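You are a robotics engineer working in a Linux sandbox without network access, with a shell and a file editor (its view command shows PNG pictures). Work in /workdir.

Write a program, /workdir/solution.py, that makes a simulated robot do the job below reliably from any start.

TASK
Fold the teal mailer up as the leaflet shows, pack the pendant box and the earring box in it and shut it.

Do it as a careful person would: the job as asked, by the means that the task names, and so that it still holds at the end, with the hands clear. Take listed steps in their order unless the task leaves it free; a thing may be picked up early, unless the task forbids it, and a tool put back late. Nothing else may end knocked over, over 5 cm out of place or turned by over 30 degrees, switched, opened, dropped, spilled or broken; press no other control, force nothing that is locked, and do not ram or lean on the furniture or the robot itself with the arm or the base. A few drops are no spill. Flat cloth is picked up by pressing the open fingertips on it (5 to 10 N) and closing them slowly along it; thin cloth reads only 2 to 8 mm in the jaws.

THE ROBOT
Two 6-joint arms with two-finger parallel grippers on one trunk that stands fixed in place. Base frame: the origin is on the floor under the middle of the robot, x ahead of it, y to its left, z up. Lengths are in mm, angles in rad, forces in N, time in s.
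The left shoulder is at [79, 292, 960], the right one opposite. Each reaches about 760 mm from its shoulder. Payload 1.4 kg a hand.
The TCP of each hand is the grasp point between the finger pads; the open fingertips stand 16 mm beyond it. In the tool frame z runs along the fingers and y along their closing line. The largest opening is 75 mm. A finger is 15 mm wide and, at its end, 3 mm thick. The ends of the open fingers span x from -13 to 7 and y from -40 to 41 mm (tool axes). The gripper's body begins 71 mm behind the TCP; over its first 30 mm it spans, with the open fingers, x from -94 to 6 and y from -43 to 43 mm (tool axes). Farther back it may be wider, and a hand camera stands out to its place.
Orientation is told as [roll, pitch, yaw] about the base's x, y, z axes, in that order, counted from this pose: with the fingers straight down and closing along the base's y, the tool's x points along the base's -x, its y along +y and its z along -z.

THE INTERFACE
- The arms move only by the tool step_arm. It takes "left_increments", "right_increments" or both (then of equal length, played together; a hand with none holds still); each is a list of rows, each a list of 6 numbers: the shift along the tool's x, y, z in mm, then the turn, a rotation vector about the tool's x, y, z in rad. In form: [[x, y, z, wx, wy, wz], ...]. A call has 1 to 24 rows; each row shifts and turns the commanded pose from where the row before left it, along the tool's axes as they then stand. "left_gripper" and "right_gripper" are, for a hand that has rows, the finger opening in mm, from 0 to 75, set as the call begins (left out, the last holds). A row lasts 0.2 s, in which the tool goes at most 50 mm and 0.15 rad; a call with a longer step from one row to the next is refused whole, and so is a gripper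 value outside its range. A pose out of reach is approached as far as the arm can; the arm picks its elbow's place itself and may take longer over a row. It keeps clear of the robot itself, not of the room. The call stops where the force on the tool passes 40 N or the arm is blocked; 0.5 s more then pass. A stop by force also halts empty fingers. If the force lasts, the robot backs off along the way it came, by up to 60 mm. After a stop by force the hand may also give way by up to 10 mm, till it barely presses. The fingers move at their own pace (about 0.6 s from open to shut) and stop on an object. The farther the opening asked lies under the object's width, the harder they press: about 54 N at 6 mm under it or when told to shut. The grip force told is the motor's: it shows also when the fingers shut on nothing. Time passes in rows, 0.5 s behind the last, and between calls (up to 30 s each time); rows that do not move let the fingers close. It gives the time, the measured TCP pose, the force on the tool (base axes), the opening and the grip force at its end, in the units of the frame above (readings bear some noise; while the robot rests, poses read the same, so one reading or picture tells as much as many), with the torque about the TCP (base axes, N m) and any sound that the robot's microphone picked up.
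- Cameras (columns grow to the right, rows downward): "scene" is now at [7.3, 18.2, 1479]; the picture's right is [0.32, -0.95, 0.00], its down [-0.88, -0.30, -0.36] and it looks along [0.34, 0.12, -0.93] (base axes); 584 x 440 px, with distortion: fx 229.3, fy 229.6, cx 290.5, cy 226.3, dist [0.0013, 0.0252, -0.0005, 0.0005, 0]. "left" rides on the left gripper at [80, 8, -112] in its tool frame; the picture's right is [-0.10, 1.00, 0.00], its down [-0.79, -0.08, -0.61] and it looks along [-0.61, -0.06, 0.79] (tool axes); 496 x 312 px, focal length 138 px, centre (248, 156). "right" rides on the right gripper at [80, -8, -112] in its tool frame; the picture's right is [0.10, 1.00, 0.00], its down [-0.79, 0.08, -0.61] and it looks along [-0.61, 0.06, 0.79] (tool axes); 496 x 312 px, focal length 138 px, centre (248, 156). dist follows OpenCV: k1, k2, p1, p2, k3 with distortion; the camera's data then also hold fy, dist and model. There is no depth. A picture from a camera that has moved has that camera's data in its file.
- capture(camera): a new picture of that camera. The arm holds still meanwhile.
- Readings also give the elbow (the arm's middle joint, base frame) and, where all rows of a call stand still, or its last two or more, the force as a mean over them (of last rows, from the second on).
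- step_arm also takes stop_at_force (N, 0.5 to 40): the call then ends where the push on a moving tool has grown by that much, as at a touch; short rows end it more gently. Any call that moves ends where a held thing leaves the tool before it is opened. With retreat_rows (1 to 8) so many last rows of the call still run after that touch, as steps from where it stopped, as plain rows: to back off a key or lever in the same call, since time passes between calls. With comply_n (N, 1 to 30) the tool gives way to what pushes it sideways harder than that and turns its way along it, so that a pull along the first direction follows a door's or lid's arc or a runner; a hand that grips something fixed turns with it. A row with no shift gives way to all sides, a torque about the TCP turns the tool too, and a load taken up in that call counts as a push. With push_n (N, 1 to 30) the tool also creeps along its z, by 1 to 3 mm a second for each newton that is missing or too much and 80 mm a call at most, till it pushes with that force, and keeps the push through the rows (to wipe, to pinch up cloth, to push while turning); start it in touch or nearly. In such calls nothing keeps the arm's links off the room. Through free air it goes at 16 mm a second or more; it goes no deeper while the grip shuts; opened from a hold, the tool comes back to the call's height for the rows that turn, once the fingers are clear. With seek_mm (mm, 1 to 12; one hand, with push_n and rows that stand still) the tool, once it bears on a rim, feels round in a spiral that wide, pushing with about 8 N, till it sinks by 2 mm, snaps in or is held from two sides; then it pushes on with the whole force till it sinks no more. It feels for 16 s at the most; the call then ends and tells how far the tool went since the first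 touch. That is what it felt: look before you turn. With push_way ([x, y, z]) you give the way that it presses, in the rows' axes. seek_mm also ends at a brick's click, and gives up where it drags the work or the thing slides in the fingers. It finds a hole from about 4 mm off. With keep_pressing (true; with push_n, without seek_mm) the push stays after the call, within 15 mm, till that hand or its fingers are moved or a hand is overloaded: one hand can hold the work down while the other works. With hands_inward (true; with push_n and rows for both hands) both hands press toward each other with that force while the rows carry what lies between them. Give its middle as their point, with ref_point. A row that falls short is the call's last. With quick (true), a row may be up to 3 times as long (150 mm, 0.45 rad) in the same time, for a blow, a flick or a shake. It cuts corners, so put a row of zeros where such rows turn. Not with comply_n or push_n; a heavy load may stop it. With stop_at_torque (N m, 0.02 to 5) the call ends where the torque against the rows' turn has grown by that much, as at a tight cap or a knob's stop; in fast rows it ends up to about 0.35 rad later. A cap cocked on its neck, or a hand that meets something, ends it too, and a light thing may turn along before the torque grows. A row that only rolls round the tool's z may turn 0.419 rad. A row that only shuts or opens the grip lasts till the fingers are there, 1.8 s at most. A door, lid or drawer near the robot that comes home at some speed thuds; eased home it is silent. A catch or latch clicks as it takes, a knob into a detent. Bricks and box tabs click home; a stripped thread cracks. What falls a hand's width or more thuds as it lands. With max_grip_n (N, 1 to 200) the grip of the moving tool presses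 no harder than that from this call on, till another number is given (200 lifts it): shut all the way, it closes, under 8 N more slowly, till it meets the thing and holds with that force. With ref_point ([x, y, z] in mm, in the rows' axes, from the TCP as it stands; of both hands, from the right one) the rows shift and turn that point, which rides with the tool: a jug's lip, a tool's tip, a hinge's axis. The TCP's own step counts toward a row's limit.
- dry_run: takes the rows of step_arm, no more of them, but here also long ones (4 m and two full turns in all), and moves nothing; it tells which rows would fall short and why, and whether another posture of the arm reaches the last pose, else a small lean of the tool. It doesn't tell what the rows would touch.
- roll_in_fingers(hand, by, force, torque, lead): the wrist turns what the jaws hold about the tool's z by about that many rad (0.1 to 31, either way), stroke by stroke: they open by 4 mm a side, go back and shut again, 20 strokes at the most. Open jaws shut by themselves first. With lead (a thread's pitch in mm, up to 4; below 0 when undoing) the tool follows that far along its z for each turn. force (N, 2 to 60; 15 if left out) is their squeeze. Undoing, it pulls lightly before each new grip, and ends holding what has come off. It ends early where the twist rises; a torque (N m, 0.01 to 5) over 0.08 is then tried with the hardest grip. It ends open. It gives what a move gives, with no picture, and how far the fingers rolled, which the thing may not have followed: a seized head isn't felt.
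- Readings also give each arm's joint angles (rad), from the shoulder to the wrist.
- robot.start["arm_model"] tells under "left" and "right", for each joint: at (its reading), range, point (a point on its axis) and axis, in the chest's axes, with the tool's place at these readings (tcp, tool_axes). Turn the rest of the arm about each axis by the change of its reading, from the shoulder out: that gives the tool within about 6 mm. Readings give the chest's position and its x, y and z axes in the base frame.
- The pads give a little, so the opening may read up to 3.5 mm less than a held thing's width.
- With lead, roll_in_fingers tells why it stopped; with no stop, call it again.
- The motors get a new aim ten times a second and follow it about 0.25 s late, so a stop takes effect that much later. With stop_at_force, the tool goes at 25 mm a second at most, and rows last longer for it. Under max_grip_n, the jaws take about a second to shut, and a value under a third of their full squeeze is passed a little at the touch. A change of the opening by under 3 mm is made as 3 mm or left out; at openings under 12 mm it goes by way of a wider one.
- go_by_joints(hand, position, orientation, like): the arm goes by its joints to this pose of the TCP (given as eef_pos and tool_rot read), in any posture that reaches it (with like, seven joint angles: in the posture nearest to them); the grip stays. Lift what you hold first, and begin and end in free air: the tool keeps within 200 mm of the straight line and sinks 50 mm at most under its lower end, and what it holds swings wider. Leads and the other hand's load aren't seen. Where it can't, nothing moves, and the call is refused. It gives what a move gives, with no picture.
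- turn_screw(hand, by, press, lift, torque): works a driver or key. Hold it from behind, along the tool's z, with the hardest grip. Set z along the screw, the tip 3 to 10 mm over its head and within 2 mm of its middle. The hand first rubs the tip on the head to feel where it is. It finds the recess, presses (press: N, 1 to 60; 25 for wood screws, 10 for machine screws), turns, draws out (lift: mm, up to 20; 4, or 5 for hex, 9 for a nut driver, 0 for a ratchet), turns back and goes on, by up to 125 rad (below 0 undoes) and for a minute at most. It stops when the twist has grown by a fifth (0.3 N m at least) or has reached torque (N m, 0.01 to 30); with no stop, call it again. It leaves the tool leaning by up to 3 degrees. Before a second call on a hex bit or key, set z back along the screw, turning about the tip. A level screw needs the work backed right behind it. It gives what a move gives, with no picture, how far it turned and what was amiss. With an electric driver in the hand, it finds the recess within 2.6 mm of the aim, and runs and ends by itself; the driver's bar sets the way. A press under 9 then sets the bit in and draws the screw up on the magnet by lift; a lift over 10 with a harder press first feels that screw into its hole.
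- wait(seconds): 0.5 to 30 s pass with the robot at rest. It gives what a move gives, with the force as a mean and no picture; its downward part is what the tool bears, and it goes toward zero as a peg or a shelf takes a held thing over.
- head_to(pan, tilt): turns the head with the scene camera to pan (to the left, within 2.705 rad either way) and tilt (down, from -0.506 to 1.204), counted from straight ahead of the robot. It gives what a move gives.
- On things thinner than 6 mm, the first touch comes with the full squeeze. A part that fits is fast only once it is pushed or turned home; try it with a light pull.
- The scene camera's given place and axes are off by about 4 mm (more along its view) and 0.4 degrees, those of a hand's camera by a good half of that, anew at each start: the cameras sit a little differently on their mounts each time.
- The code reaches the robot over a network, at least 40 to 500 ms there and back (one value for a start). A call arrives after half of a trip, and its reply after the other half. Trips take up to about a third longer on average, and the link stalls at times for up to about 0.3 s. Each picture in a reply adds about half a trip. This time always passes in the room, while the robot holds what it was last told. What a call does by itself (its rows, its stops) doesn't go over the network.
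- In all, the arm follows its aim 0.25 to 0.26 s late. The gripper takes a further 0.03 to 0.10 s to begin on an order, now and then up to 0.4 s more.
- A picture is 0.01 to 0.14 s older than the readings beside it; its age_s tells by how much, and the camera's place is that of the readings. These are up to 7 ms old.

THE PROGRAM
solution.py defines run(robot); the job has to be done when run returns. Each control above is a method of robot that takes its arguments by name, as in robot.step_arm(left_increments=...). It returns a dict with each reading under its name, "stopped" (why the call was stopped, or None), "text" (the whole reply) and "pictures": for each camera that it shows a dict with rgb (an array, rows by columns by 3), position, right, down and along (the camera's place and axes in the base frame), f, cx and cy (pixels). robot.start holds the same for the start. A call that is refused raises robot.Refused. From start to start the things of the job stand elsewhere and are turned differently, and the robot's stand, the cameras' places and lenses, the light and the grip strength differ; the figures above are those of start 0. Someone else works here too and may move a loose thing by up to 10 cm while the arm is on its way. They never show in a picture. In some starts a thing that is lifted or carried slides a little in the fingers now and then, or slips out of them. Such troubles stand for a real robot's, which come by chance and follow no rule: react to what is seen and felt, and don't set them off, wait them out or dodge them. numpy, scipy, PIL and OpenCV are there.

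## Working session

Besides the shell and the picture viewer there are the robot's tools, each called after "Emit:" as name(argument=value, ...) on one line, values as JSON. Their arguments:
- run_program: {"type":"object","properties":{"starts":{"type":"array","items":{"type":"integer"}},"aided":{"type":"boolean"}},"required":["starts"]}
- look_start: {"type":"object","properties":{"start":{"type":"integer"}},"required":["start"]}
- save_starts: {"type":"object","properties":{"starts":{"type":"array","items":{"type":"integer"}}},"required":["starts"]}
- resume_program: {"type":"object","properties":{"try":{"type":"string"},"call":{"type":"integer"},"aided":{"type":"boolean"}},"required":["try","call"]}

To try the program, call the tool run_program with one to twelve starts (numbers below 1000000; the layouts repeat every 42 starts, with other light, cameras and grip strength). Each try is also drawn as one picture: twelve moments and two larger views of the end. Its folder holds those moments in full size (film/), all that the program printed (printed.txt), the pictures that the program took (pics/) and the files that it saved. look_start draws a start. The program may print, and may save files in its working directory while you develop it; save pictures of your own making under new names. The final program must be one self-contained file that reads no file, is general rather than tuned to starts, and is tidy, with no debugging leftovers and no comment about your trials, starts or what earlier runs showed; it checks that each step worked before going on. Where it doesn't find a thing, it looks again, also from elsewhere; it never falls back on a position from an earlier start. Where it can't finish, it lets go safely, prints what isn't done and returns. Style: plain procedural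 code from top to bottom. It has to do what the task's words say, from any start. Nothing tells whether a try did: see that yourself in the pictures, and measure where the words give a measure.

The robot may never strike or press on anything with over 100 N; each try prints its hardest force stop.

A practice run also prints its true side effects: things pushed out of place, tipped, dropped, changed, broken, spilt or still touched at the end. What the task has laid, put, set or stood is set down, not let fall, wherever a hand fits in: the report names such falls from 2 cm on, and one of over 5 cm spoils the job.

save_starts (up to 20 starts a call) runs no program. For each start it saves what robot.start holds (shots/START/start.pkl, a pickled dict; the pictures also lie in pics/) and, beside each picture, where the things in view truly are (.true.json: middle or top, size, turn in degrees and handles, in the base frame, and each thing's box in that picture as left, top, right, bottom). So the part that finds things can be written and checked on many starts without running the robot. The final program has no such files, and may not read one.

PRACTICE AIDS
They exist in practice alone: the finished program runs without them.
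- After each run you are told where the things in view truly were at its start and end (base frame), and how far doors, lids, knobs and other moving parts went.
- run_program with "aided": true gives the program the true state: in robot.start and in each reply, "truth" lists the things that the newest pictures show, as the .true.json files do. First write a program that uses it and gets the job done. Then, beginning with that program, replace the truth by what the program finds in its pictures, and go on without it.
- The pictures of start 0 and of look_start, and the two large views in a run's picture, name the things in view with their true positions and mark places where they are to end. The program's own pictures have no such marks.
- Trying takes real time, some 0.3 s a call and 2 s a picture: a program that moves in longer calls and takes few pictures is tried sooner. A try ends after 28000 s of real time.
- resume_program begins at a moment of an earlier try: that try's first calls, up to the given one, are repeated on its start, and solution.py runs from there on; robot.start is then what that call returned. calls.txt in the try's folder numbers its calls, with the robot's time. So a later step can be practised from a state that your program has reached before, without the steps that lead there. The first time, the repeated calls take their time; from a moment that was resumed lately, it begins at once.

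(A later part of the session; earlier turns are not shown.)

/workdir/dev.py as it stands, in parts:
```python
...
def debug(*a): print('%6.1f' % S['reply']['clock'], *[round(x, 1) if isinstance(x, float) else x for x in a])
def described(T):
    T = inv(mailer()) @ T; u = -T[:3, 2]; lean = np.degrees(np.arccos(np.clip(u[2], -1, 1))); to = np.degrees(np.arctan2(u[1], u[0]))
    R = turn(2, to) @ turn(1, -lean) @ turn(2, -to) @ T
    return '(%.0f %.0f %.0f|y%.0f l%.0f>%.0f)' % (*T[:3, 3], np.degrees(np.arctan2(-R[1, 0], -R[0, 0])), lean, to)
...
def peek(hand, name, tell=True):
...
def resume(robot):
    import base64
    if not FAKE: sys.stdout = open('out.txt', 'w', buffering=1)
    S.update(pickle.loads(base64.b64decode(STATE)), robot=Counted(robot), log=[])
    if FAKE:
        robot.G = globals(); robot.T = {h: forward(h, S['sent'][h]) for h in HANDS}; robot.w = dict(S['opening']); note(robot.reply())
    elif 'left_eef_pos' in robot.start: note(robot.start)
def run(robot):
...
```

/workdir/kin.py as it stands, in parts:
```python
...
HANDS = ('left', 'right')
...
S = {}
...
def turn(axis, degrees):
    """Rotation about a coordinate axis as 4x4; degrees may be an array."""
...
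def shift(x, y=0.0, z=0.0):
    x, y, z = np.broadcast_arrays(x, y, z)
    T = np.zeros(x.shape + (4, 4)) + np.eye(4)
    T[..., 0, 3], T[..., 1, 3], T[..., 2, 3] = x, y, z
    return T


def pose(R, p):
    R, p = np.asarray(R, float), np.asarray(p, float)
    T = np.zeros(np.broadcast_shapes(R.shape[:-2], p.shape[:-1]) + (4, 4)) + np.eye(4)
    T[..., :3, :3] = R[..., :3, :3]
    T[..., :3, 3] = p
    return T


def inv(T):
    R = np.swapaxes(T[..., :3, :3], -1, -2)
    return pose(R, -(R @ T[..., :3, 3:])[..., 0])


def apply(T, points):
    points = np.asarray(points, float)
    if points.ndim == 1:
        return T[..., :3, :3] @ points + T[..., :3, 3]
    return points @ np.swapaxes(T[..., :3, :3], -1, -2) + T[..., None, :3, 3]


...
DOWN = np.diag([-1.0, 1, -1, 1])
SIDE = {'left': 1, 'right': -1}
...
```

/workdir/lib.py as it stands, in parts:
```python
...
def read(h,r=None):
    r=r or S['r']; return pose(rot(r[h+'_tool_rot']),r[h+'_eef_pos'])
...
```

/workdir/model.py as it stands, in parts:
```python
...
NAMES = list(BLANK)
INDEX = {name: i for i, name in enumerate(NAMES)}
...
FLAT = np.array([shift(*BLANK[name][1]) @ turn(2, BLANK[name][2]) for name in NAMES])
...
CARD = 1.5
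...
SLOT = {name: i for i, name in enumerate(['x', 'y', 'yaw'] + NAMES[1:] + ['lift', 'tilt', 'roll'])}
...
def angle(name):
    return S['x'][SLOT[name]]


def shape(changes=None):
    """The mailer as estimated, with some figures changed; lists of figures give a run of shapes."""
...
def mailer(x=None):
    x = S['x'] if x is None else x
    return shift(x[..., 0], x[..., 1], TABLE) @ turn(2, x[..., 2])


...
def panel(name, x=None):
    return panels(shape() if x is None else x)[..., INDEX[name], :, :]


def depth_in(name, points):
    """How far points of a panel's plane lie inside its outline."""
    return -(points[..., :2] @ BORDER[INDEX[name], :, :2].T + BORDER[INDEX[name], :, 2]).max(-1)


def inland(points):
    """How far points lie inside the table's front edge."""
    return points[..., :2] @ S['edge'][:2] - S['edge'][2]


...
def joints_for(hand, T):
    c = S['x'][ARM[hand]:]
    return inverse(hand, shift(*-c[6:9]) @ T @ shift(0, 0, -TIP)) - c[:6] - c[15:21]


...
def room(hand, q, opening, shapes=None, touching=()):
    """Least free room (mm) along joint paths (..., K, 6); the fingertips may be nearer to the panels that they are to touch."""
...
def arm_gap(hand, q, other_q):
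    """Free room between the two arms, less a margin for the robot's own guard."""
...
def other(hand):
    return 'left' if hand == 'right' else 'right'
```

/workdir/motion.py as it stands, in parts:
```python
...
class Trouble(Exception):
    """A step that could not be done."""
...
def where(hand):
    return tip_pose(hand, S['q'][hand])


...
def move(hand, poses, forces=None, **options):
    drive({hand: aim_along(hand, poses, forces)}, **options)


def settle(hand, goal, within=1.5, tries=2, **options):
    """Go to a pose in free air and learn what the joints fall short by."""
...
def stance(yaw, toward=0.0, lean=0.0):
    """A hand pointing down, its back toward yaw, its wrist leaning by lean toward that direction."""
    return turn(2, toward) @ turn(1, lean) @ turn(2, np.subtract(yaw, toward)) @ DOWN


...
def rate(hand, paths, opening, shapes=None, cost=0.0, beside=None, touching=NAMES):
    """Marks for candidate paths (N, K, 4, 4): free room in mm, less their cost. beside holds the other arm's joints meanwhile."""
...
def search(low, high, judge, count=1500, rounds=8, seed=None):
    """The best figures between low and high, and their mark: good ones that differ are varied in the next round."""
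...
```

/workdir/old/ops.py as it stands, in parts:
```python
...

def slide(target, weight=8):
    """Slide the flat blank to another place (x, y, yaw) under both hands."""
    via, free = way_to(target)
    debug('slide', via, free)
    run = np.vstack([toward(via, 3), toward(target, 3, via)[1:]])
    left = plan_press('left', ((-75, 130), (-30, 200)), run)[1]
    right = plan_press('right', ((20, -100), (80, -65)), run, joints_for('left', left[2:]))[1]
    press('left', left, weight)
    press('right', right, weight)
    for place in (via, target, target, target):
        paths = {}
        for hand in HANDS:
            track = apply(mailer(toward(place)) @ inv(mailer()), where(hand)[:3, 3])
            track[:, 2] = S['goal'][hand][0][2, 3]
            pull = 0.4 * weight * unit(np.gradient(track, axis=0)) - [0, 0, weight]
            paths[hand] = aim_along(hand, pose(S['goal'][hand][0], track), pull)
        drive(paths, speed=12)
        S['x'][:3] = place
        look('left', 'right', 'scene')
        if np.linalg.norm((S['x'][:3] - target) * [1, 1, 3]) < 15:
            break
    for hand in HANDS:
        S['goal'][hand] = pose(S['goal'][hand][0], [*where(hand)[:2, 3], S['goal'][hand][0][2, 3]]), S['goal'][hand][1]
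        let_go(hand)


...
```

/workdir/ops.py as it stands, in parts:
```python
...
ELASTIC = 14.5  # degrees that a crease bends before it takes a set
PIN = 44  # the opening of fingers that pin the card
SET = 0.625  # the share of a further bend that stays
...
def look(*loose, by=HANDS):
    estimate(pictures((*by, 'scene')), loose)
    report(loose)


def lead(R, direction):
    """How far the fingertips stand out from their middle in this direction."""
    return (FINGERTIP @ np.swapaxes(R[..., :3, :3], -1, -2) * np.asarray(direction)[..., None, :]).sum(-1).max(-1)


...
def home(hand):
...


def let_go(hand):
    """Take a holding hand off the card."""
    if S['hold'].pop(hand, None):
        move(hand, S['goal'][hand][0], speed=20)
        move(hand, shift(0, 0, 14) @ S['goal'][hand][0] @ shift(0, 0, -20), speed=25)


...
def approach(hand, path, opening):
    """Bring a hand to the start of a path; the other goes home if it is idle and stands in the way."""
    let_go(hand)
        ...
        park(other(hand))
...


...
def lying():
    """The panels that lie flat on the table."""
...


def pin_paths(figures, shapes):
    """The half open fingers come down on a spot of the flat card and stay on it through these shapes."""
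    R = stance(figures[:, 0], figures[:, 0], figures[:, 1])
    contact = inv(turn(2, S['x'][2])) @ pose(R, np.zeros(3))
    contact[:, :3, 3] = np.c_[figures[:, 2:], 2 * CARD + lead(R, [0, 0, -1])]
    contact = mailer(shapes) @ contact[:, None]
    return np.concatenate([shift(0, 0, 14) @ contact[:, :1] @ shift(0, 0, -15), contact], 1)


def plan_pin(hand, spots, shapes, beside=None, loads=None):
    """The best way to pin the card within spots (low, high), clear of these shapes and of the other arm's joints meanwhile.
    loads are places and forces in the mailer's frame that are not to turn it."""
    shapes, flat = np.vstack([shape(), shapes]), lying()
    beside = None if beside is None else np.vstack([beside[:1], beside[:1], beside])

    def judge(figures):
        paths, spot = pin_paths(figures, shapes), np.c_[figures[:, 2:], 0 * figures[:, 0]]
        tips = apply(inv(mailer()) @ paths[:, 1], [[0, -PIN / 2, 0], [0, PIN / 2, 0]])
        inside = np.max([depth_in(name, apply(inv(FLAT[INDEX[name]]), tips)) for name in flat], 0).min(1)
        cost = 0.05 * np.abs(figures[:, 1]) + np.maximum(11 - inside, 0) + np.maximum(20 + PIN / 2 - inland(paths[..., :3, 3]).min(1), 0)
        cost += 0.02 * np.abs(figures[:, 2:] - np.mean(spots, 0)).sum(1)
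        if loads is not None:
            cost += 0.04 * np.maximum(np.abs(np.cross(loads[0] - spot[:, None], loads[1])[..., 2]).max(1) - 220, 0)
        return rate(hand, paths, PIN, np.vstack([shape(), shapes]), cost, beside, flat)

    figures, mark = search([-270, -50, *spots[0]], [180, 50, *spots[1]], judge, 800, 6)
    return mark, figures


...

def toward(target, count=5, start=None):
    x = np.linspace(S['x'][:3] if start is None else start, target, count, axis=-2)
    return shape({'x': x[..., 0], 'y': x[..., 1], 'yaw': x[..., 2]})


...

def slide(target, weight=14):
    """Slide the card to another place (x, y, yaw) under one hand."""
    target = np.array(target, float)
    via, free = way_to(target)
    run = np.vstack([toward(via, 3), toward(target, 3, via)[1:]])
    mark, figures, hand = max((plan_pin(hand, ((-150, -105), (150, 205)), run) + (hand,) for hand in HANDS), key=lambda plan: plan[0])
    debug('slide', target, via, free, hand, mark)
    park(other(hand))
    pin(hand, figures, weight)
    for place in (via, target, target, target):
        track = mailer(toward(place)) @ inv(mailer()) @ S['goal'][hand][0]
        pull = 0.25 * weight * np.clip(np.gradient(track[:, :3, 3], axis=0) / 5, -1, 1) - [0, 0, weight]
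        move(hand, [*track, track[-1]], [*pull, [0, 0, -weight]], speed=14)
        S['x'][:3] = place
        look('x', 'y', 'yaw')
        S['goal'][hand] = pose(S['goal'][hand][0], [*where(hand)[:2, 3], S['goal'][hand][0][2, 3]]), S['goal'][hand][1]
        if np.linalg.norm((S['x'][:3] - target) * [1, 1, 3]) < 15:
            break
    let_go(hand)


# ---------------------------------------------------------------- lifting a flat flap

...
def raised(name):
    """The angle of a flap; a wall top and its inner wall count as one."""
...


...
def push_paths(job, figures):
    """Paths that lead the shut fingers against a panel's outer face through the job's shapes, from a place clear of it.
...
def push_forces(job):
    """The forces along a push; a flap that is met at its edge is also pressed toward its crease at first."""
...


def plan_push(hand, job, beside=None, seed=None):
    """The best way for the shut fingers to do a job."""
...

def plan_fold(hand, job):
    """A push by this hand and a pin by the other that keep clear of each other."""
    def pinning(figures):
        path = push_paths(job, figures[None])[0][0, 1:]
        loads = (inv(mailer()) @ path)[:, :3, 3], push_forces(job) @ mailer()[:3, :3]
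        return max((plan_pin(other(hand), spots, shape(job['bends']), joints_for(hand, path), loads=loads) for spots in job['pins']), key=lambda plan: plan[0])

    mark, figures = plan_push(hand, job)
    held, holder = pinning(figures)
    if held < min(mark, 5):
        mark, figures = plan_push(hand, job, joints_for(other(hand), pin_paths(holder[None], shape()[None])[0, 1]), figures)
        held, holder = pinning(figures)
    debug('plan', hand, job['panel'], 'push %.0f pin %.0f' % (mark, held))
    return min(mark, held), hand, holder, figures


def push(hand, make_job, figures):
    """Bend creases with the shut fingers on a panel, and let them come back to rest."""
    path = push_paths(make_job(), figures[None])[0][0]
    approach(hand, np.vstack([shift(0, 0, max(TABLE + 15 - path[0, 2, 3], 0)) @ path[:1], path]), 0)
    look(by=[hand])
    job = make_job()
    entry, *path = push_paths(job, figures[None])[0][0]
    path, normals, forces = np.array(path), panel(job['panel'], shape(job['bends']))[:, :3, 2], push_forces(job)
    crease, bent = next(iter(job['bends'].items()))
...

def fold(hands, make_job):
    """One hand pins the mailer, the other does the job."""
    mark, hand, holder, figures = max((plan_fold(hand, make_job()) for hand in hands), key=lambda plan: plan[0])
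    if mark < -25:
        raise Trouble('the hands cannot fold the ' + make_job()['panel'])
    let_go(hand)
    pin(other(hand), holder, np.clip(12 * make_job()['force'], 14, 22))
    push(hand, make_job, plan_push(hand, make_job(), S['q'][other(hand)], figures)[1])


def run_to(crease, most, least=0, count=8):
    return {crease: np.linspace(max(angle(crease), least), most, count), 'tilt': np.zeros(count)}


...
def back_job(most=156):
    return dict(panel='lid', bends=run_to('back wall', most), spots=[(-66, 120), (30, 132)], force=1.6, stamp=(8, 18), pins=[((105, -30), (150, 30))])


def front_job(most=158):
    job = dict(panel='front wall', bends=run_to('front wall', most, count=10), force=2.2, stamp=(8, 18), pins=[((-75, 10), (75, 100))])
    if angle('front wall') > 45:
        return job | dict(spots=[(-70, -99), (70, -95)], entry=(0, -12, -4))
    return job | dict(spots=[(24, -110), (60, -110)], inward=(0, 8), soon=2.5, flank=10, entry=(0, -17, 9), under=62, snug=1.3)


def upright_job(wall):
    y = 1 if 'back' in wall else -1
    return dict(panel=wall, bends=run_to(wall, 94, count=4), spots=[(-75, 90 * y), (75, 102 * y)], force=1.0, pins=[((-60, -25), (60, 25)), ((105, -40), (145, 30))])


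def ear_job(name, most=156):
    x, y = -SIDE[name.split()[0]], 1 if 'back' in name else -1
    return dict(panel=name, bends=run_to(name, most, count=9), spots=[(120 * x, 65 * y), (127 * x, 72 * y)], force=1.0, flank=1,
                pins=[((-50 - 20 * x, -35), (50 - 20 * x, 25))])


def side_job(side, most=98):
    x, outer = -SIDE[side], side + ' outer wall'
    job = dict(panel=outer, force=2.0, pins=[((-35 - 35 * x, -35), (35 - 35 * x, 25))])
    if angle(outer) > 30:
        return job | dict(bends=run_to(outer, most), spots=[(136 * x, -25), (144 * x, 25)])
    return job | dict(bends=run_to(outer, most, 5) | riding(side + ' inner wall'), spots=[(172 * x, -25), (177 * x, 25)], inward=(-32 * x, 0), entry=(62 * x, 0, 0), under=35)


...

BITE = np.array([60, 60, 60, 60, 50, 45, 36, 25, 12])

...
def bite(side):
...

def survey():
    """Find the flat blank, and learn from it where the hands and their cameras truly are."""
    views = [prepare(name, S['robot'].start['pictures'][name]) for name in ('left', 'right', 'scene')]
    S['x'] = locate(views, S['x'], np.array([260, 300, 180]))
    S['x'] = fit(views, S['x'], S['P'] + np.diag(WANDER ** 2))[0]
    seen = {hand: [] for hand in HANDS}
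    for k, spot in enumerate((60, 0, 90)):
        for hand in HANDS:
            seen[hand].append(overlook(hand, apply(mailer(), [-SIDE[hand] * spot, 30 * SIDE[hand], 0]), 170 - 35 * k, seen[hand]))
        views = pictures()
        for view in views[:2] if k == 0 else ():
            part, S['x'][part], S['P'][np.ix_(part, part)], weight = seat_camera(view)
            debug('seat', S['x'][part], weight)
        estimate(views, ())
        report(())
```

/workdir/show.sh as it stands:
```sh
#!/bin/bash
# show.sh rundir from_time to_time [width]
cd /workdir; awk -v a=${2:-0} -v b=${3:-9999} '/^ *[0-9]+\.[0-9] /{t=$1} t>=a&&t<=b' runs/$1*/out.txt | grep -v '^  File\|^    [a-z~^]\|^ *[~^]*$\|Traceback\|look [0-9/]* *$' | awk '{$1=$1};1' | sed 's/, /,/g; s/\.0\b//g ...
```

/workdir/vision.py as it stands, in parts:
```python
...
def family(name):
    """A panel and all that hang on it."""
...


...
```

View /workdir/tmp/a.png

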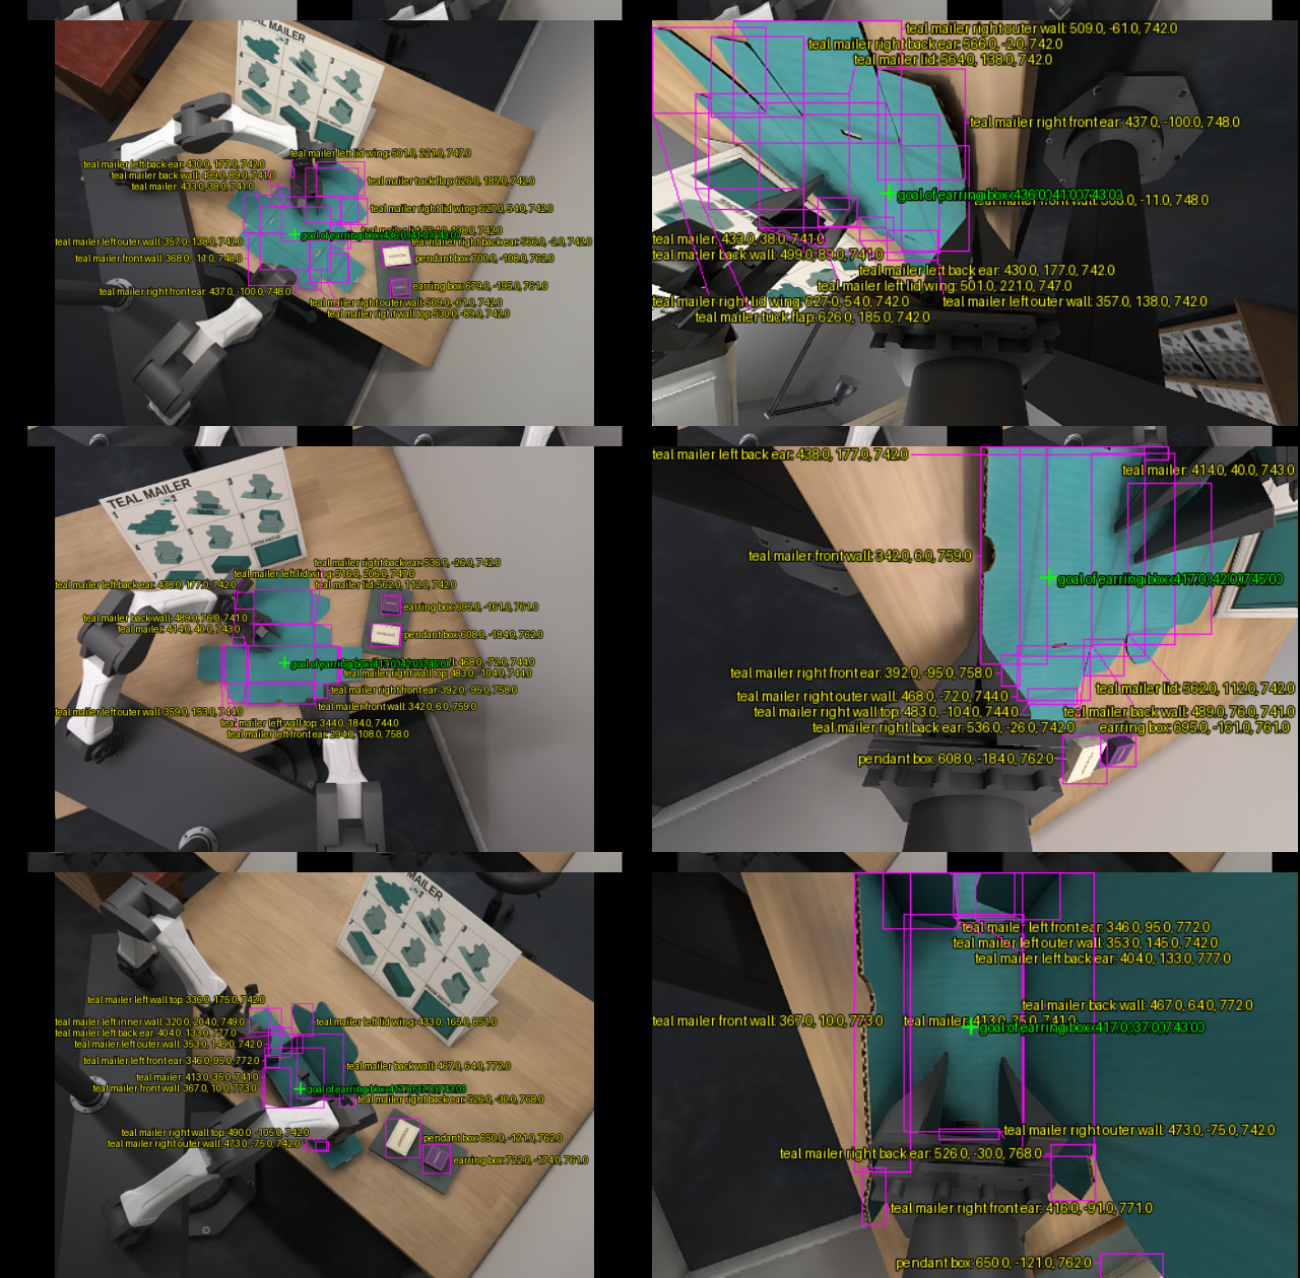

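```bash
cd /workdir; python3 - <<'E'
s=open('ops.py').read()
old=open('runs/067_start57/solution.py').read()
a=old.index("def slide(");b=old.index("# ---------------------------------------------------------------- lifting")
two=old[a:b].replace("right[3:]","right[2:]").replace("weight=8","weight=9")
a=s.index("def slide(");b=s.index("# ---------------------------------------------------------------- lifting")
s=s[:a]+two+s[b:]
s=s.replace("def plan_pin(hand, spots, shapes, beside=None, loads=None):","def plan_pin(hand, spots, shapes, beside=None, apart=None, loads=None):")
s=s.replace("""        cost += 0.02 * np.abs(figures[:, 2:] - np.mean(spots, 0)).sum(1)
""","""        if apart is None:
            cost += 0.03 * np.abs(figures[:, 2:] - np.mean(spots, 0)).sum(1)
        else:
            cost += 0.15 * np.maximum(200 - np.linalg.norm(figures[:, 2:] - apart, axis=1), 0)
""")
s=s.replace("pins=[((-75, 10), (75, 100))])","pins=[((-60, 0), (60, 24))])")
s=s.replace("spots=[(-70, -99), (70, -95)], entry=(0, -12, -4))","spots=[(24, -99), (70, -95)], entry=(0, -12, -4))")
s=s.replace("spots=[(-75, 90 * y), (75, 102 * y)]","spots=[(-75, 90 * y), (75, 96 * y)]")
open('ops.py','w').write(s)
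s=open('dev.py').read()
s=s.replace("    elif 'left_eef_pos' in robot.start","    elif 'left_eef_pos' in robot.start")
open('dev.py','w').write(s)
E
cat > x2.py <<'E'
from dev import *
def job(robot):
    resume(robot); S['cheat'] = True
    slide((425, 45, -82))
    for n in ('left back ear', 'left front ear'): fold(['left'], lambda: ear_job(n))
    fold(['left'], lambda: side_job('left'))
    for n in ('back wall', 'front wall'): fold(['left'], lambda: upright_job(n))
    bite('left')
E
python3 - <<'E'
import re
s=open('/workdir/embed.py').read()
print(s)
E
python3 embed.py 067_start57 g; ./mk.sh kin.py model.py motion.py vision.py ops.py dev.py state.py x2.py; time python3 fake.py 15 | cut -c1-150 | grep  "plan\|slide\|Trouble\|Error\|line\|bite\|END"
```

```text
"embed.py RUN name -> state.py"
import sys,base64,glob,pickle
r=glob.glob('/workdir/runs/%s*'%sys.argv[1].zfill(3))[0]
b=open('%s/state_%s.pkl'%(r,sys.argv[2]),'rb').read()
open('/workdir/state.py','w').write('STATE = %r\n'%base64.b64encode(b))
print(r.split('/')[-1],'call',pickle.loads(b)['calls'])

067_start57 call 333
   0.0 == 333 slide 
   0.0 slide [425.  45. -82.] [404.1 115.7 -58. ] -0.1 12.9 12.7
  29.2 plan left left back ear push 10 pin 11
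  57.7 plan left left front ear push 11 pin 11
  82.7 plan left left outer wall push 1 pin 10
 113.7 plan left back wall push 10 pin 14
 136.7 plan left front wall push 14 pin 13
 163.0 == 433 bite left
 163.0 bite left mark 1.5 pin 14.2 [  0.7  16.  -20.7   0.5  37.1]
 199.8 END real 53 cpu 54
real	0m54.209s
user	0m52.568s
sys	0m1.840s
```

Emit:
resume_program(try="067_start57", call=333, aided=true)

```text
start 57: the program ran to its end; ended at 762 s after 198 calls; force stops 0; side effects: parcel right side is still touched; parcel left inner is still touched; picture: runs/069_start57/film.png
truly, at the start (base frame, mm): teal mailer middle [446.0, 45.0, 741.0], turned -75.0 degrees; pendant box middle [646.0, -106.0, 762.0], turned -159.0 degrees; teal mailer inside top [450.0, 46.0, 743.0], turned -75.0 degrees; earring box middle [674.0, -192.0, 761.0], turned -159.0 degrees; teal mailer left front ear middle [339.0, 133.0, 741.0], turned to -0.0 degrees (shut 90.0, open 0.0); teal mailer front wall middle [366.0, 24.0, 741.0], turned to 0.0 degrees (shut 90.0, open 0.0); teal mailer left outer wall middle [415.0, 166.0, 741.0], turned to -0.0 degrees (shut 90.0, open 0.0); teal mailer left wall top middle [406.0, 200.0, 741.0], turned to -0.0 degrees (shut 90.0, open 0.0); teal mailer left inner wall middle [398.0, 233.0, 741.0], turned to -0.0 degrees (shut 90.0, open 0.0); teal mailer left back ear middle [497.0, 175.0, 741.0], turned to 0.0 degrees (shut 90.0, open 0.0); teal mailer right front ear middle [396.0, -84.0, 741.0], turned to -0.0 degrees (shut 90.0, open 0.0); teal mailer back wall middle [527.0, 66.0, 741.0], turned to -0.0 degrees (shut 90.0, open 0.0); teal mailer right outer wall middle [478.0, -76.0, 741.0], turned to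 -0.0 degrees (shut 90.0, open 0.0); teal mailer left lid wing middle [579.0, 188.0, 741.0], turned to 0.0 degrees (shut 90.0, open 0.0); teal mailer right wall top middle [487.0, -110.0, 741.0], turned to -0.0 degrees (shut 90.0, open 0.0); teal mailer right back ear middle [554.0, -43.0, 741.0], turned to 0.0 degrees (shut 90.0, open 0.0)
truly, at the end (base frame, mm): teal mailer middle [429.0, 42.0, 742.0], turned -81.0 degrees; pendant box middle [650.0, -105.0, 762.0], turned -160.0 degrees; teal mailer inside top [433.0, 43.0, 743.0], turned -81.0 degrees; earring box middle [676.0, -191.0, 761.0], turned -161.0 degrees; teal mailer right outer wall middle [449.0, -81.0, 741.0], turned to -0.1 degrees (shut 90.0, open 0.0); teal mailer right wall top middle [455.0, -116.0, 741.0], turned to 0.9 degrees (shut 90.0, open 0.0); teal mailer right front ear middle [389.0, -78.0, 771.0], turned to -15.8 degrees (shut 90.0, open 0.0); teal mailer left inner wall middle [412.0, 141.0, 814.0], turned to 37.1 degrees (shut 90.0, open 0.0); teal mailer right inner wall middle [460.0, -148.0, 749.0], turned to 13.1 degrees (shut 90.0, open 0.0); teal mailer left wall top middle [408.0, 169.0, 796.0], turned to 58.6 degrees (shut 90.0, open 0.0); teal mailer left front ear middle [384.0, 127.0, 772.0], turned to 86.0 degrees (shut 90.0, open 0.0); teal mailer right back ear middle [513.0, -58.0, 768.0], turned to -12.8 degrees (shut 90.0, open 0.0); teal mailer left outer wall middle [410.0, 152.0, 767.0], turned to 54.5 degrees (shut 90.0, open 0.0); teal mailer front wall middle [377.0, 34.0, 773.0], turned to 88.1 degrees (shut 90.0, open 0.0); teal mailer left lid wing middle [497.0, 158.0, 849.0], turned to 19.7 degrees (shut 90.0, open 0.0); teal mailer left back ear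 middle [478.0, 163.0, 767.0], turned to -15.4 degrees (shut 90.0, open 0.0)
truly, parts that move: teal mailer left front ear turns from 90 (shut) to 0 (open) degrees: -0 at the start, -36.2 to 156.2 on the way, 86 at the end; teal mailer front wall turns from 90 (shut) to 0 (open) degrees: 0 at the start, 0 to 151 on the way, 88.1 at the end; teal mailer left outer wall turns from 90 (shut) to 0 (open) degrees: -0 at the start, -0.1 to 92.8 on the way, 54.5 at the end; teal mailer left wall top turns from 90 (shut) to 0 (open) degrees: -0 at the start, -0 to 99.4 on the way, 58.6 at the end; teal mailer left inner wall turns from 90 (shut) to 0 (open) degrees: -0 at the start, -0 to 69.5 on the way, 37.1 at the end; teal mailer left back ear turns from 90 (shut) to 0 (open) degrees: 0 at the start, -35.1 to 0 on the way, -15.4 at the end; teal mailer right front ear turns from 90 (shut) to 0 (open) degrees: -0 at the start, -36.2 to 4.6 on the way, -15.8 at the end; teal mailer back wall turns from 90 (shut) to 0 (open) degrees: -0 at the start, -0 to 150.4 on the way, 66 at the end
```

```bash
cd /workdir; ./show.sh 069
```

```text
493.9 == 333 slide
493.9 slide [425. 45. -82.] [404.1 115.7 -58. ] -0.1 12.9 12.7
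505.9 pin right (126 1 2|y133 l34>-45) 9 [2.4,1.5,12] 44.4
513.5 pin left (-117 -18 4|y160 l26>160) 9 [-1.6,1.4,14.6] 44.4
515.5 look 162/203 at 422,108,741,-58 t0 off [-8.6 5.5 0.9]
518.7 look 187/230 fw 80 at 429,50,741,-75 t0 off [-6.3 2.7 0.3] WRONG lwt -3(1)
520.3 look 193/231 at 429,42,741,-80 t0 WRONG lwt -3(1)
525.3 == 363 fold
525.3 plan left left back ear push 11 pin 12
538.4 look 124/135 bw 79 WRONG lwt -3(1) rbe -8(-15)
541.5 pin right (60 -8 4|y6 l35>8) 10 [-1.9,-1,13.1] 44.4
549.6 look 93/105 lbe -31 WRONG lbe 20(-31) liw 20(15)
549.6 push left (-127 62 19|y110 l51>170) (-103 20 26|y111 l55>-157) (-58 36 23|y144 l55>-142)
558.5 got (-127 64 18|y109 l51>170)(-100 19 28|y111 l56>-158)(-55 42 28|y142 l56>-141) [-0.6,0.2,1]
peek bw 78 l -0 lbe -16
563.5 look 241/285 off [-4.9 5.7 0.4] WRONG lbe 64(-16)
563.5 == 385 fold
563.5 plan left left front ear push 10 pin 13
582.4 pin right (46 -7 3|y170 l15>-9) 10 [0,-0.5,12.4] 44.4
588.9 look 136/159 lfe -14
588.9 push left (-127 -64 19|y144 l42>-153) (-102 -21 28|y138 l43>-171) (-59 -35 25|y125 l47>177)
596.6 got (-128 -65 18|y143 l42>-153)(-103 -18 29|y138 l43>-171)(-59 -36 26|y125 l48>176) [-1.1,0.2,2]
peek fw 76 lfe 155
601 look 201/249 lfe 86
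601 == 410 fold
601 plan left left outer wall push 12 pin 13
614.4 pin right (41 -12 -0|y176 l30>0) 22.5 [3.7,3.3,20.7] 44.4
620.3 push left (-176 11 5|y94 l61>-175) (-145 11 47|y100 l63>-173) (-89 11 52|y100 l63>-169)
629.6 got (-177 8 3|y95 l60>-175)(-146 5 46|y101 l63>-174)(-92 7 49|y101 l62>-168) [-1.3,4.3,2]
peek bw 68 lfe 99 lbe -24 low 92
634.1 look 187/234 bw 74 lfe 86 lbe -16 low 48
634.1 == 435 fold
634.1 plan left back wall push 3 pin 14
653.8 pin right (129 -11 1|y-2 l6>5) 13.3 [0.2,1.7,11.1] 44.4
659.9 look 135/160 off [-5.5 3.1 -0.3]
659.9 push left (-72 72 42|y114 l43>170) (-72 66 45|y107 l39>167) (-72 55 47|y115 l45>161)
667.1 got (-72 73 41|y114 l43>171)(-71 64 46|y107 l40>167)(-73 56 47|y114 l45>162) [-2.2,0,0.7]
peek bw 94 lbe -29
671.7 look 186/242 bw 84 lbe -21 low 40 WRONG lbe -16(-21) low 47(40) liw 4(17)
671.7 == 461 fold
671.7 plan left front wall push 14 pin 6
689.5 pin right (146 9 4|y-177 l44>4) 10 [3.5,0.8,12] 44.4
699.8 push left (0 -66 44|y2 l36>-100) (0 -62 45|y-11 l39>-86) (0 -52 46|y4 l35>-105)
707.7 got (1 -66 43|y3 l36>-100)(3 -61 45|y-10 l39>-87)(-4 -53 44|y4 l35>-103) [0,-2.3,-1]
peek fw 93 lfe 88
713.3 look 179/216 fw 89 lfe 86
713.3 == 486 bite left
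713.3 bite left mark 2.3 pin 14.1 [ 0.9 13. -22. -2.9 38.5]
734.3 pin right (129 -19 1|y33 l1>58) 17.1 [2.8,1.7,17.3] 44.1
737.7 look 102/131 WRONG lbe -16(-20)
741.7 biting 60.3 (-196 -21 58|y91 l41>-160) (-196 -20 59|y92 l41>-160)
744.5 biting 60.3 (-126 -17 89|y91 l40>-160) (-124 -20 90|y92 l41>-160)
peek lfe 88 low 76 lwt 6 liw 24 row 2 at 428,42,745,-80 t2
746.4 biting 60.3 (-85 -19 76|y91 l40>-160) (-83 -20 77|y92 l41>-160)
peek lfe 90 lbe -22 low 90 lwt 17 liw 39 row 0 at 428,42,742,-80 t1
748.4 biting 51.6 (-72 -18 66|y91 l27>-150) (-73 -21 64|y91 l27>-150)
peek lwt 45
749.9 biting 44.7 (-73 -18 53|y90 l18>-132) (-74 -22 52|y90 l17>-131)
peek bw 66 lwt 68 liw 41
751.5 biting 35.4 (-77 -19 41|y90 l13>-93) (-79 -22 40|y90 l13>-90)
peek lwt 95
752.6 biting 24.9 (-85 -18 31|y90 l13>-89) (-84 -22 30|y90 l13>-90)
peek lwt 99 liw 57
753.8 biting 21.3 (-87 -19 28|y90 l13>-92) (-90 -22 25|y90 l13>-90)
peek lbe -20 liw 63
755.1 squeezed 21 11.3 (-87 -18 28|y90 l13>-93) [-2.5,0,10.7]
756.5 squeezed 21 10.7 (-87 -18 28|y90 l13>-93) [-1.8,-0.1,12.5]
peek lwt 98
757.8 squeezed 19.8 28.4 (-87 -18 28|y90 l13>-95) [-2.7,1.4,12.4]
peek lbe -18 lwt 93 liw 70
peek lwt 96 liw 66
761.7 look 210/280 lfe 86 lbe -15 low 54 lwt 59 liw 37 rbe -13 WRONG lwt 94(59) liw 3(37) rbe -17(-13)
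761.7 == 531
761.7 END real 442 cpu 53
```

```bash
cd /workdir
python3 - <<'E'
s=open('ops.py').read()
a=s.index("def pin_paths"); b=s.index("def toward")
s=s[:a]+'''def rolled(side):
    return angle(side + ' outer wall') > 78 and raised(side + ' inner wall') > 160


def perch(side):
    """The stretch of a rolled wall's top on which the mailer can be pinned."""
    return (-91 * SIDE[side], -22), (-91 * SIDE[side], 22)


def pin_paths(contacts, shapes):
    """The half open fingers come down to these poses in the mailer's frame and stay there through these shapes."""
    contact = mailer(shapes) @ contacts[:, None]
    return np.concatenate([shift(0, 0, 14) @ contact[:, :1] @ shift(0, 0, -15), contact], 1)


def plan_pin(hand, spots, shapes, beside=None, apart=None, loads=None):
    """The best way to pin the card within spots (low, high), clear of these shapes and of the other arm's joints meanwhile.
    loads are places and forces in the mailer's frame that are not to turn it."""
    shapes, flat, high = np.vstack([shape(), shapes]), lying(), spots in map(perch, HANDS)
    beside = None if beside is None else np.vstack([beside[:1], beside[:1], beside])

    def contacts(figures):
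        yaw = 180 * np.round(figures[:, 0] / 180) if high else figures[:, 0]
        R = stance(yaw, yaw, figures[:, 1])
        return pose(R, np.c_[figures[:, 2:], 2 * CARD + (63 + 0 * yaw if high else lead(R, [0, 0, -1]))])

    def judge(figures):
        paths, spot = pin_paths(contacts(figures), shapes), np.c_[figures[:, 2:], 0 * figures[:, 0]]
        tips = apply(contacts(figures), [[0, -PIN / 2, 0], [0, PIN / 2, 0]])
        inside = np.max([depth_in(name, apply(inv(FLAT[INDEX[name]]), tips)) for name in flat], 0).min(1)
        cost = 0.05 * np.abs(figures[:, 1]) + (0.5 * np.maximum(np.abs(figures[:, 1]) - 22, 0) if high else np.maximum(11 - inside, 0))
        cost += np.maximum(20 + PIN / 2 - inland(paths[..., :3, 3]).min(1), 0)
        if apart is None:
            cost += 0.03 * np.abs(figures[:, 2:] - np.mean(spots, 0)).sum(1)
        else:
            cost += 0.15 * np.maximum(200 - np.linalg.norm(figures[:, 2:] - apart, axis=1), 0)
        if loads is not None:
            cost += 0.03 * np.maximum(np.abs(np.cross(loads[0] - spot[:, None], loads[1])[..., 2]).max(1) - 240, 0)
        return rate(hand, paths, PIN, np.vstack([shape(), shapes]), cost, beside, SIDE_WALLS if high else flat)

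    figures, mark = search([-220, -50, *spots[0]], [220, 50, *spots[1]], judge, 200 if high else 800, 3 if high else 6)
    return mark, contacts(figures[None])[0]


def pin(hand, place, force):
    """Pin the card with two fingertips at this pose in its frame."""
    approach(hand, pin_paths(place[None], shape()[None])[0], PIN)
    look(by=[hand])
    contact = mailer() @ place
    settle(hand, shift(0, 0, 6) @ contact, tries=1)
    asked = min(force, 10)
    move(hand, [contact] * 3, [[0, 0, 0], [0, 0, -3], [0, 0, -asked]], speed=8)
    for _ in range(3):
        felt = S['reply'][hand + '_force']
        if felt[2] > force - 3 or np.linalg.norm(felt) > force + 3:
            break
        asked = min(asked + 0.85 * (force - felt[2]), 1.3 * force)
        move(hand, contact, [0, 0, -asked], speed=8)
    S['hold'][hand] = place
    S['x'][19:22] = 0
    debug('pin', hand, described(where(hand)), S['reply'][hand + '_force'])


def still_holds(hand, places, shapes):
    """Whether this hand already pins the mailer in one of these places, clear of these shapes."""
    if hand not in S['hold']:
        return False
    spot, q = S['hold'][hand][:2, 3], joints_for(hand, mailer(shapes) @ S['hold'][hand])
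    return any((np.abs(np.clip(spot, *spots) - spot) < 8).all() for spots in places) and room(hand, q, PIN, shapes, NAMES) > 2


'''+s[b:]
s=s.replace("    if S['hold'].pop(hand, None):\n","    if S['hold'].pop(hand, None) is not None:\n")
s=s.replace("PIN = 44 ","SIDE_WALLS = family('left outer wall') + family('right outer wall') + [name for name in NAMES if 'ear' in name]\nPIN = 44 ")
s=s.replace("""    run, anywhere = np.vstack([toward(via, 3), toward(target, 3, via)[1:]]), ((-150, -105), (150, 205))
    first, right = plan_pin('right', anywhere, run, apart=(-70, 40))
    second, left = plan_pin('left', anywhere, run, joints_for('right', pin_paths(right[None], run)[0, 1:]), right[2:])""",
"""    run = np.vstack([toward(via, 3), toward(target, 3, via)[1:]])
    spots = {hand: perch(hand) if rolled(hand) else ((-150, -105), (150, 205)) for hand in HANDS}
    first, right = plan_pin('right', spots['right'], run, apart=(-70, 40))
    second, left = plan_pin('left', spots['left'], run, joints_for('right', pin_paths(right[None], run)[0, 1:]), right[:2, 3])""")
a=s.index("def plan_fold"); b=s.index("def push(")
s=s[:a]+'''def plan_fold(hand, job):
    """A push by this hand and a pin by the other that keep clear of each other."""
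    def pinning(figures):
        path = push_paths(job, figures[None])[0][0, 1:]
        loads = (inv(mailer()) @ path)[:, :3, 3], push_forces(job) @ mailer()[:3, :3]
        return max((plan_pin(other(hand), spots, shape(job['bends']), joints_for(hand, path), loads=loads) for spots in job['pins']), key=lambda plan: plan[0])

    mark, figures = plan_push(hand, job)
    held, place = pinning(figures)
    if held < min(mark, 5):
        mark, figures = plan_push(hand, job, joints_for(other(hand), mailer() @ place), figures)
        held, place = pinning(figures)
    debug('plan', hand, job['panel'], 'push %.0f pin %.0f' % (mark, held))
    return min(mark, held), place, figures


'''+s[b:]
a=s.index("def fold("); b=s.index("def run_to")
s=s[:a]+'''def fold(hand, make_job):
    """One hand pins the mailer, the other does the job."""
    helper, job, mark = other(hand), make_job(), 0
    if still_holds(helper, job['pins'], shape(job['bends'])):
        mark, figures = plan_push(hand, job, S['q'][helper])
        debug('plan', hand, job['panel'], 'push %.0f, same pin' % mark)
    if mark < 4:
        mark, place, figures = plan_fold(hand, job)
        if mark < -15:
            raise Trouble('the hands cannot fold the ' + job['panel'])
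        let_go(hand)
        pin(helper, place, 14 if place[2, 3] > 30 else 20)
        figures = plan_push(hand, make_job(), S['q'][helper], figures)[1]
    push(hand, make_job, figures)


'''+s[b:]
s=s.replace("def run_to(crease, most, least=0, count=8)","def run_to(crease, most, least=-30, count=8)")
s=s.replace("force=1.0, flank=1,\n                pins=[((-50 - 20 * x, -35), (50 - 20 * x, 25))])","force=1.0, flank=1,\n                pins=across(name.split()[0]))")
s=s.replace("job = dict(panel=outer, force=2.0, pins=[((-35 - 35 * x, -35), (35 - 35 * x, 25))])","job = dict(panel=outer, force=2.0, pins=across(side))")
s=s.replace("def ear_job(",'''def across(side):
    """Where to pin the mailer for work on this side."""
    return [perch(other(side)) if rolled(other(side)) else ((35 * SIDE[side] - 35, -30), (35 * SIDE[side] + 35, 25))]


def wing_job(side, most=140):
    x, wing = -SIDE[side], side + ' lid wing'
    return dict(panel=wing, bends=run_to(wing, most) | {'lid': angle('lid') + np.array([0, 6, 6, 4, 2, -1, -4, -6])},
                spots=[(116 * x, 150), (122 * x, 164)], force=1.4, flank=2, pins=across(side))


def ear_job(''')
a=s.index("BITE = np.array"); b=s.index("def survey")
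s=s[:a]+'''# Step by step: the opening, the angles of outer wall, wall top and inner wall, and where the fingertip is on the inner wall.
BITE = np.array([[60, 0, 0, 0, 40, 16], [60, 0, 0, 0, 40, 5], [60, 75, 6, 28, 40, 5], [60, 90, 17, 42, 40, 4], [54, 90, 45, 45, 40, 3],
                 [49, 90, 70, 45, 40, 3], [41, 90, 92, 45, 42, 2], [28, 90, 92, 62, 35, 2], [19, 90, 85, 82, 31, 2], [10.5, 90, 85, 95, 28, 2]])


def bite_paths(side, figures):
    """The open fingers lay the inner wall over with one tip and come down astride the outer wall. Also gives the card's shapes."""
    x, names = -SIDE[side], family(side + ' outer wall')
    shapes = shape({name: np.maximum(BITE[:, 1 + k], min(angle(name), 90)) for k, name in enumerate(names)})
    way, ahead, y, swing, roll = figures.T[:, :, None]
    early = np.array([1, 1, 1, 1, 0.6, 0.3, 0, 0, 0, 0])
    R = mailer() @ turn(1, x * roll * early) @ turn(2, swing * early) @ turn(0, ahead) @ stance(90 * np.sign(way))
    tips = (panel(names[2], shapes) @ shift(BITE[:, 4], x * y, -BITE[:, 5]))[..., :3, 3]
    return pose(R, tips - R[..., :3, 1] * np.sign(way)[..., None] * x * BITE[:, :1] / 2), shapes


def plan_bite(side, beside=None):
    def judge(figures):
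        paths, shapes = bite_paths(side, figures)
        cost = 0.1 * np.abs(figures[:, 1:] - [10, 0, 0, 38]).sum(1)
        return np.min([rate(side, paths[:, part], BITE[part[-1], 0], shapes[part], cost, beside, SIDE_WALLS) for part in ([0, 2, 3], [4, 5], [6, 7])], 0)

    figures, mark = search([-1, -30, -22, -20, 25], [1, 45, 22, 20, 50], judge, 300, 7)
    return mark, figures


def bite(hand):
    """Roll the side wall next to this hand over the ears, till its tab sits in the slot."""
    mark, figures = plan_bite(hand)
    paths, shapes = bite_paths(hand, figures[None])
    helper, names = other(hand), family(hand + ' outer wall')
    spots = perch(helper) if rolled(helper) else STRIP[helper]
    let_go(hand)
    debug('bite', hand, mark, figures)
    if not (still_holds(helper, [spots], shapes) and arm_gap(hand, joints_for(hand, paths[0]), S['q'][helper]).min() > 20):
        pin(helper, plan_pin(helper, spots, shapes, joints_for(hand, paths[0]))[1], 14 if rolled(helper) else 20)
    approach(hand, paths[0], BITE[0, 0])
    look(by=[hand])
    path = bite_paths(hand, figures[None])[0][0]
    settle(hand, path[0])
    move(hand, path[1:4], speed=8)
    for T, opening in zip(path[4:], BITE[4:, 0]):
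        move(hand, T, speed=8, grip=opening, max_grip_n=15)
        debug('biting', S['reply'][hand + '_width'], described(where(hand)), described(T), S['reply'][hand + '_force'])
        peek(hand, names[2])
    for down in (0, 4):
        move(hand, shift(0, 0, -down) @ path[-1], grip=0, max_grip_n=10, speed=3, rest=2)
        debug('squeezed', S['reply'][hand + '_width'], S['reply'][hand + '_grasp_force'], described(where(hand)), S['reply'][hand + '_force'])
        peek(hand, names[2])
    move(hand, path[-1], grip=30, max_grip_n=200)
    peek(hand, names[2])
    move(hand, path[-1] @ shift(0, 0, -60), speed=12)
    S['x'][[SLOT[name] for name in names + ['front wall', 'back wall']]] = 90
    look(*names)


'''+s[b:]
s=s.replace("PIN = 44 ","STRIP = {'left': ((-150, -30), (-106, 30)), 'right': ((106, -30), (150, 30))}\nPIN = 44 ")
s=s.replace("pins=[((105, -30), (150, 30))])","pins=[STRIP['right']])").replace("pins=[((-60, -25), (60, 25)), ((105, -40), (145, 30))])","pins=[STRIP['right']])")
open('ops.py','w').write(s)
E
cat > x2.py <<'E'
from dev import *
def job(robot):
    resume(robot); S['cheat'] = True; S['hold'] = {h: inv(mailer()) @ S['goal'][h][0] for h in S['hold']}; S['x'][[SLOT[n] for n in NAMES if 'ear' in n]] = -15
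    slide((420, 45, -80))
    for n in ('right back ear', 'right front ear', 'left back ear', 'left front ear'): fold(n.split()[0], lambda: ear_job(n))
    fold('left', lambda: side_job('left'))
    for n in ('back wall', 'front wall'): fold('left', lambda: upright_job(n))
    bite('left')
    if not rolled('left'): return
    fold('right', lambda: side_job('right'))
    bite('right')
    if not rolled('right'): return
    for n in ('right', 'left'): fold(n, lambda: wing_job(n))
E
./mk.sh kin.py model.py motion.py vision.py ops.py dev.py state.py x2.py; time python3 fake.py 15 | cut -c1-150 | grep  "plan\|slide\|Trouble\|Error\|line\|bite\|END\|pin"
```

```text
   0.0 == 333 slide 
   0.0 slide [420.  45. -80.] [401.4 115.7 -56.9] 0.3 11.6 11.8
  12.2 pin right (124 -7 6|y73 l30>-107) [0, 0, 0]
  21.0 pin left (-131 -14 5|y165 l22>165) [0, 0, 0]
  30.0 plan right right back ear push 3 pin 8
  45.4 pin left (-60 2 6|y93 l28>-87) [0, 0, 0]
  62.0 plan right right front ear push 10, same pin
  77.6 plan left left back ear push 8 pin 6
  97.8 pin right (18 9 7|y166 l41>-14) [0, 0, 0]
 115.6 plan left left front ear push 6, same pin
 131.2 plan left left outer wall push 7, same pin
 148.8 plan left back wall push 9 pin 14
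 165.1 pin right (129 -16 4|y12 l5>12) [0, 0, 0]
 180.7 plan left front wall push 11, same pin
 199.0 == 437 bite left
 199.0 bite left -0.7 [ 0.5 21.5 -4.8 -3.5 37.9]
 224.4 plan right right outer wall push 6 pin 13
 239.1 pin left (-91 -16 66|y0 l19>-180) [0, 0, 0]
 257.1 == 468 bite right
 257.1 bite right -0.6 [ 0.3 20.9 -6.3  0.3 36.7]
 276.4 plan right right lid wing push 11, same pin
 295.7 plan left left lid wing push 15 pin 3
 308.1 pin right (91 -12 66|y-0 l25>0) [0, 0, 0]
 326.4 END real 63 cpu 64
real	1m3.803s
user	1m1.925s
sys	0m2.155s
```

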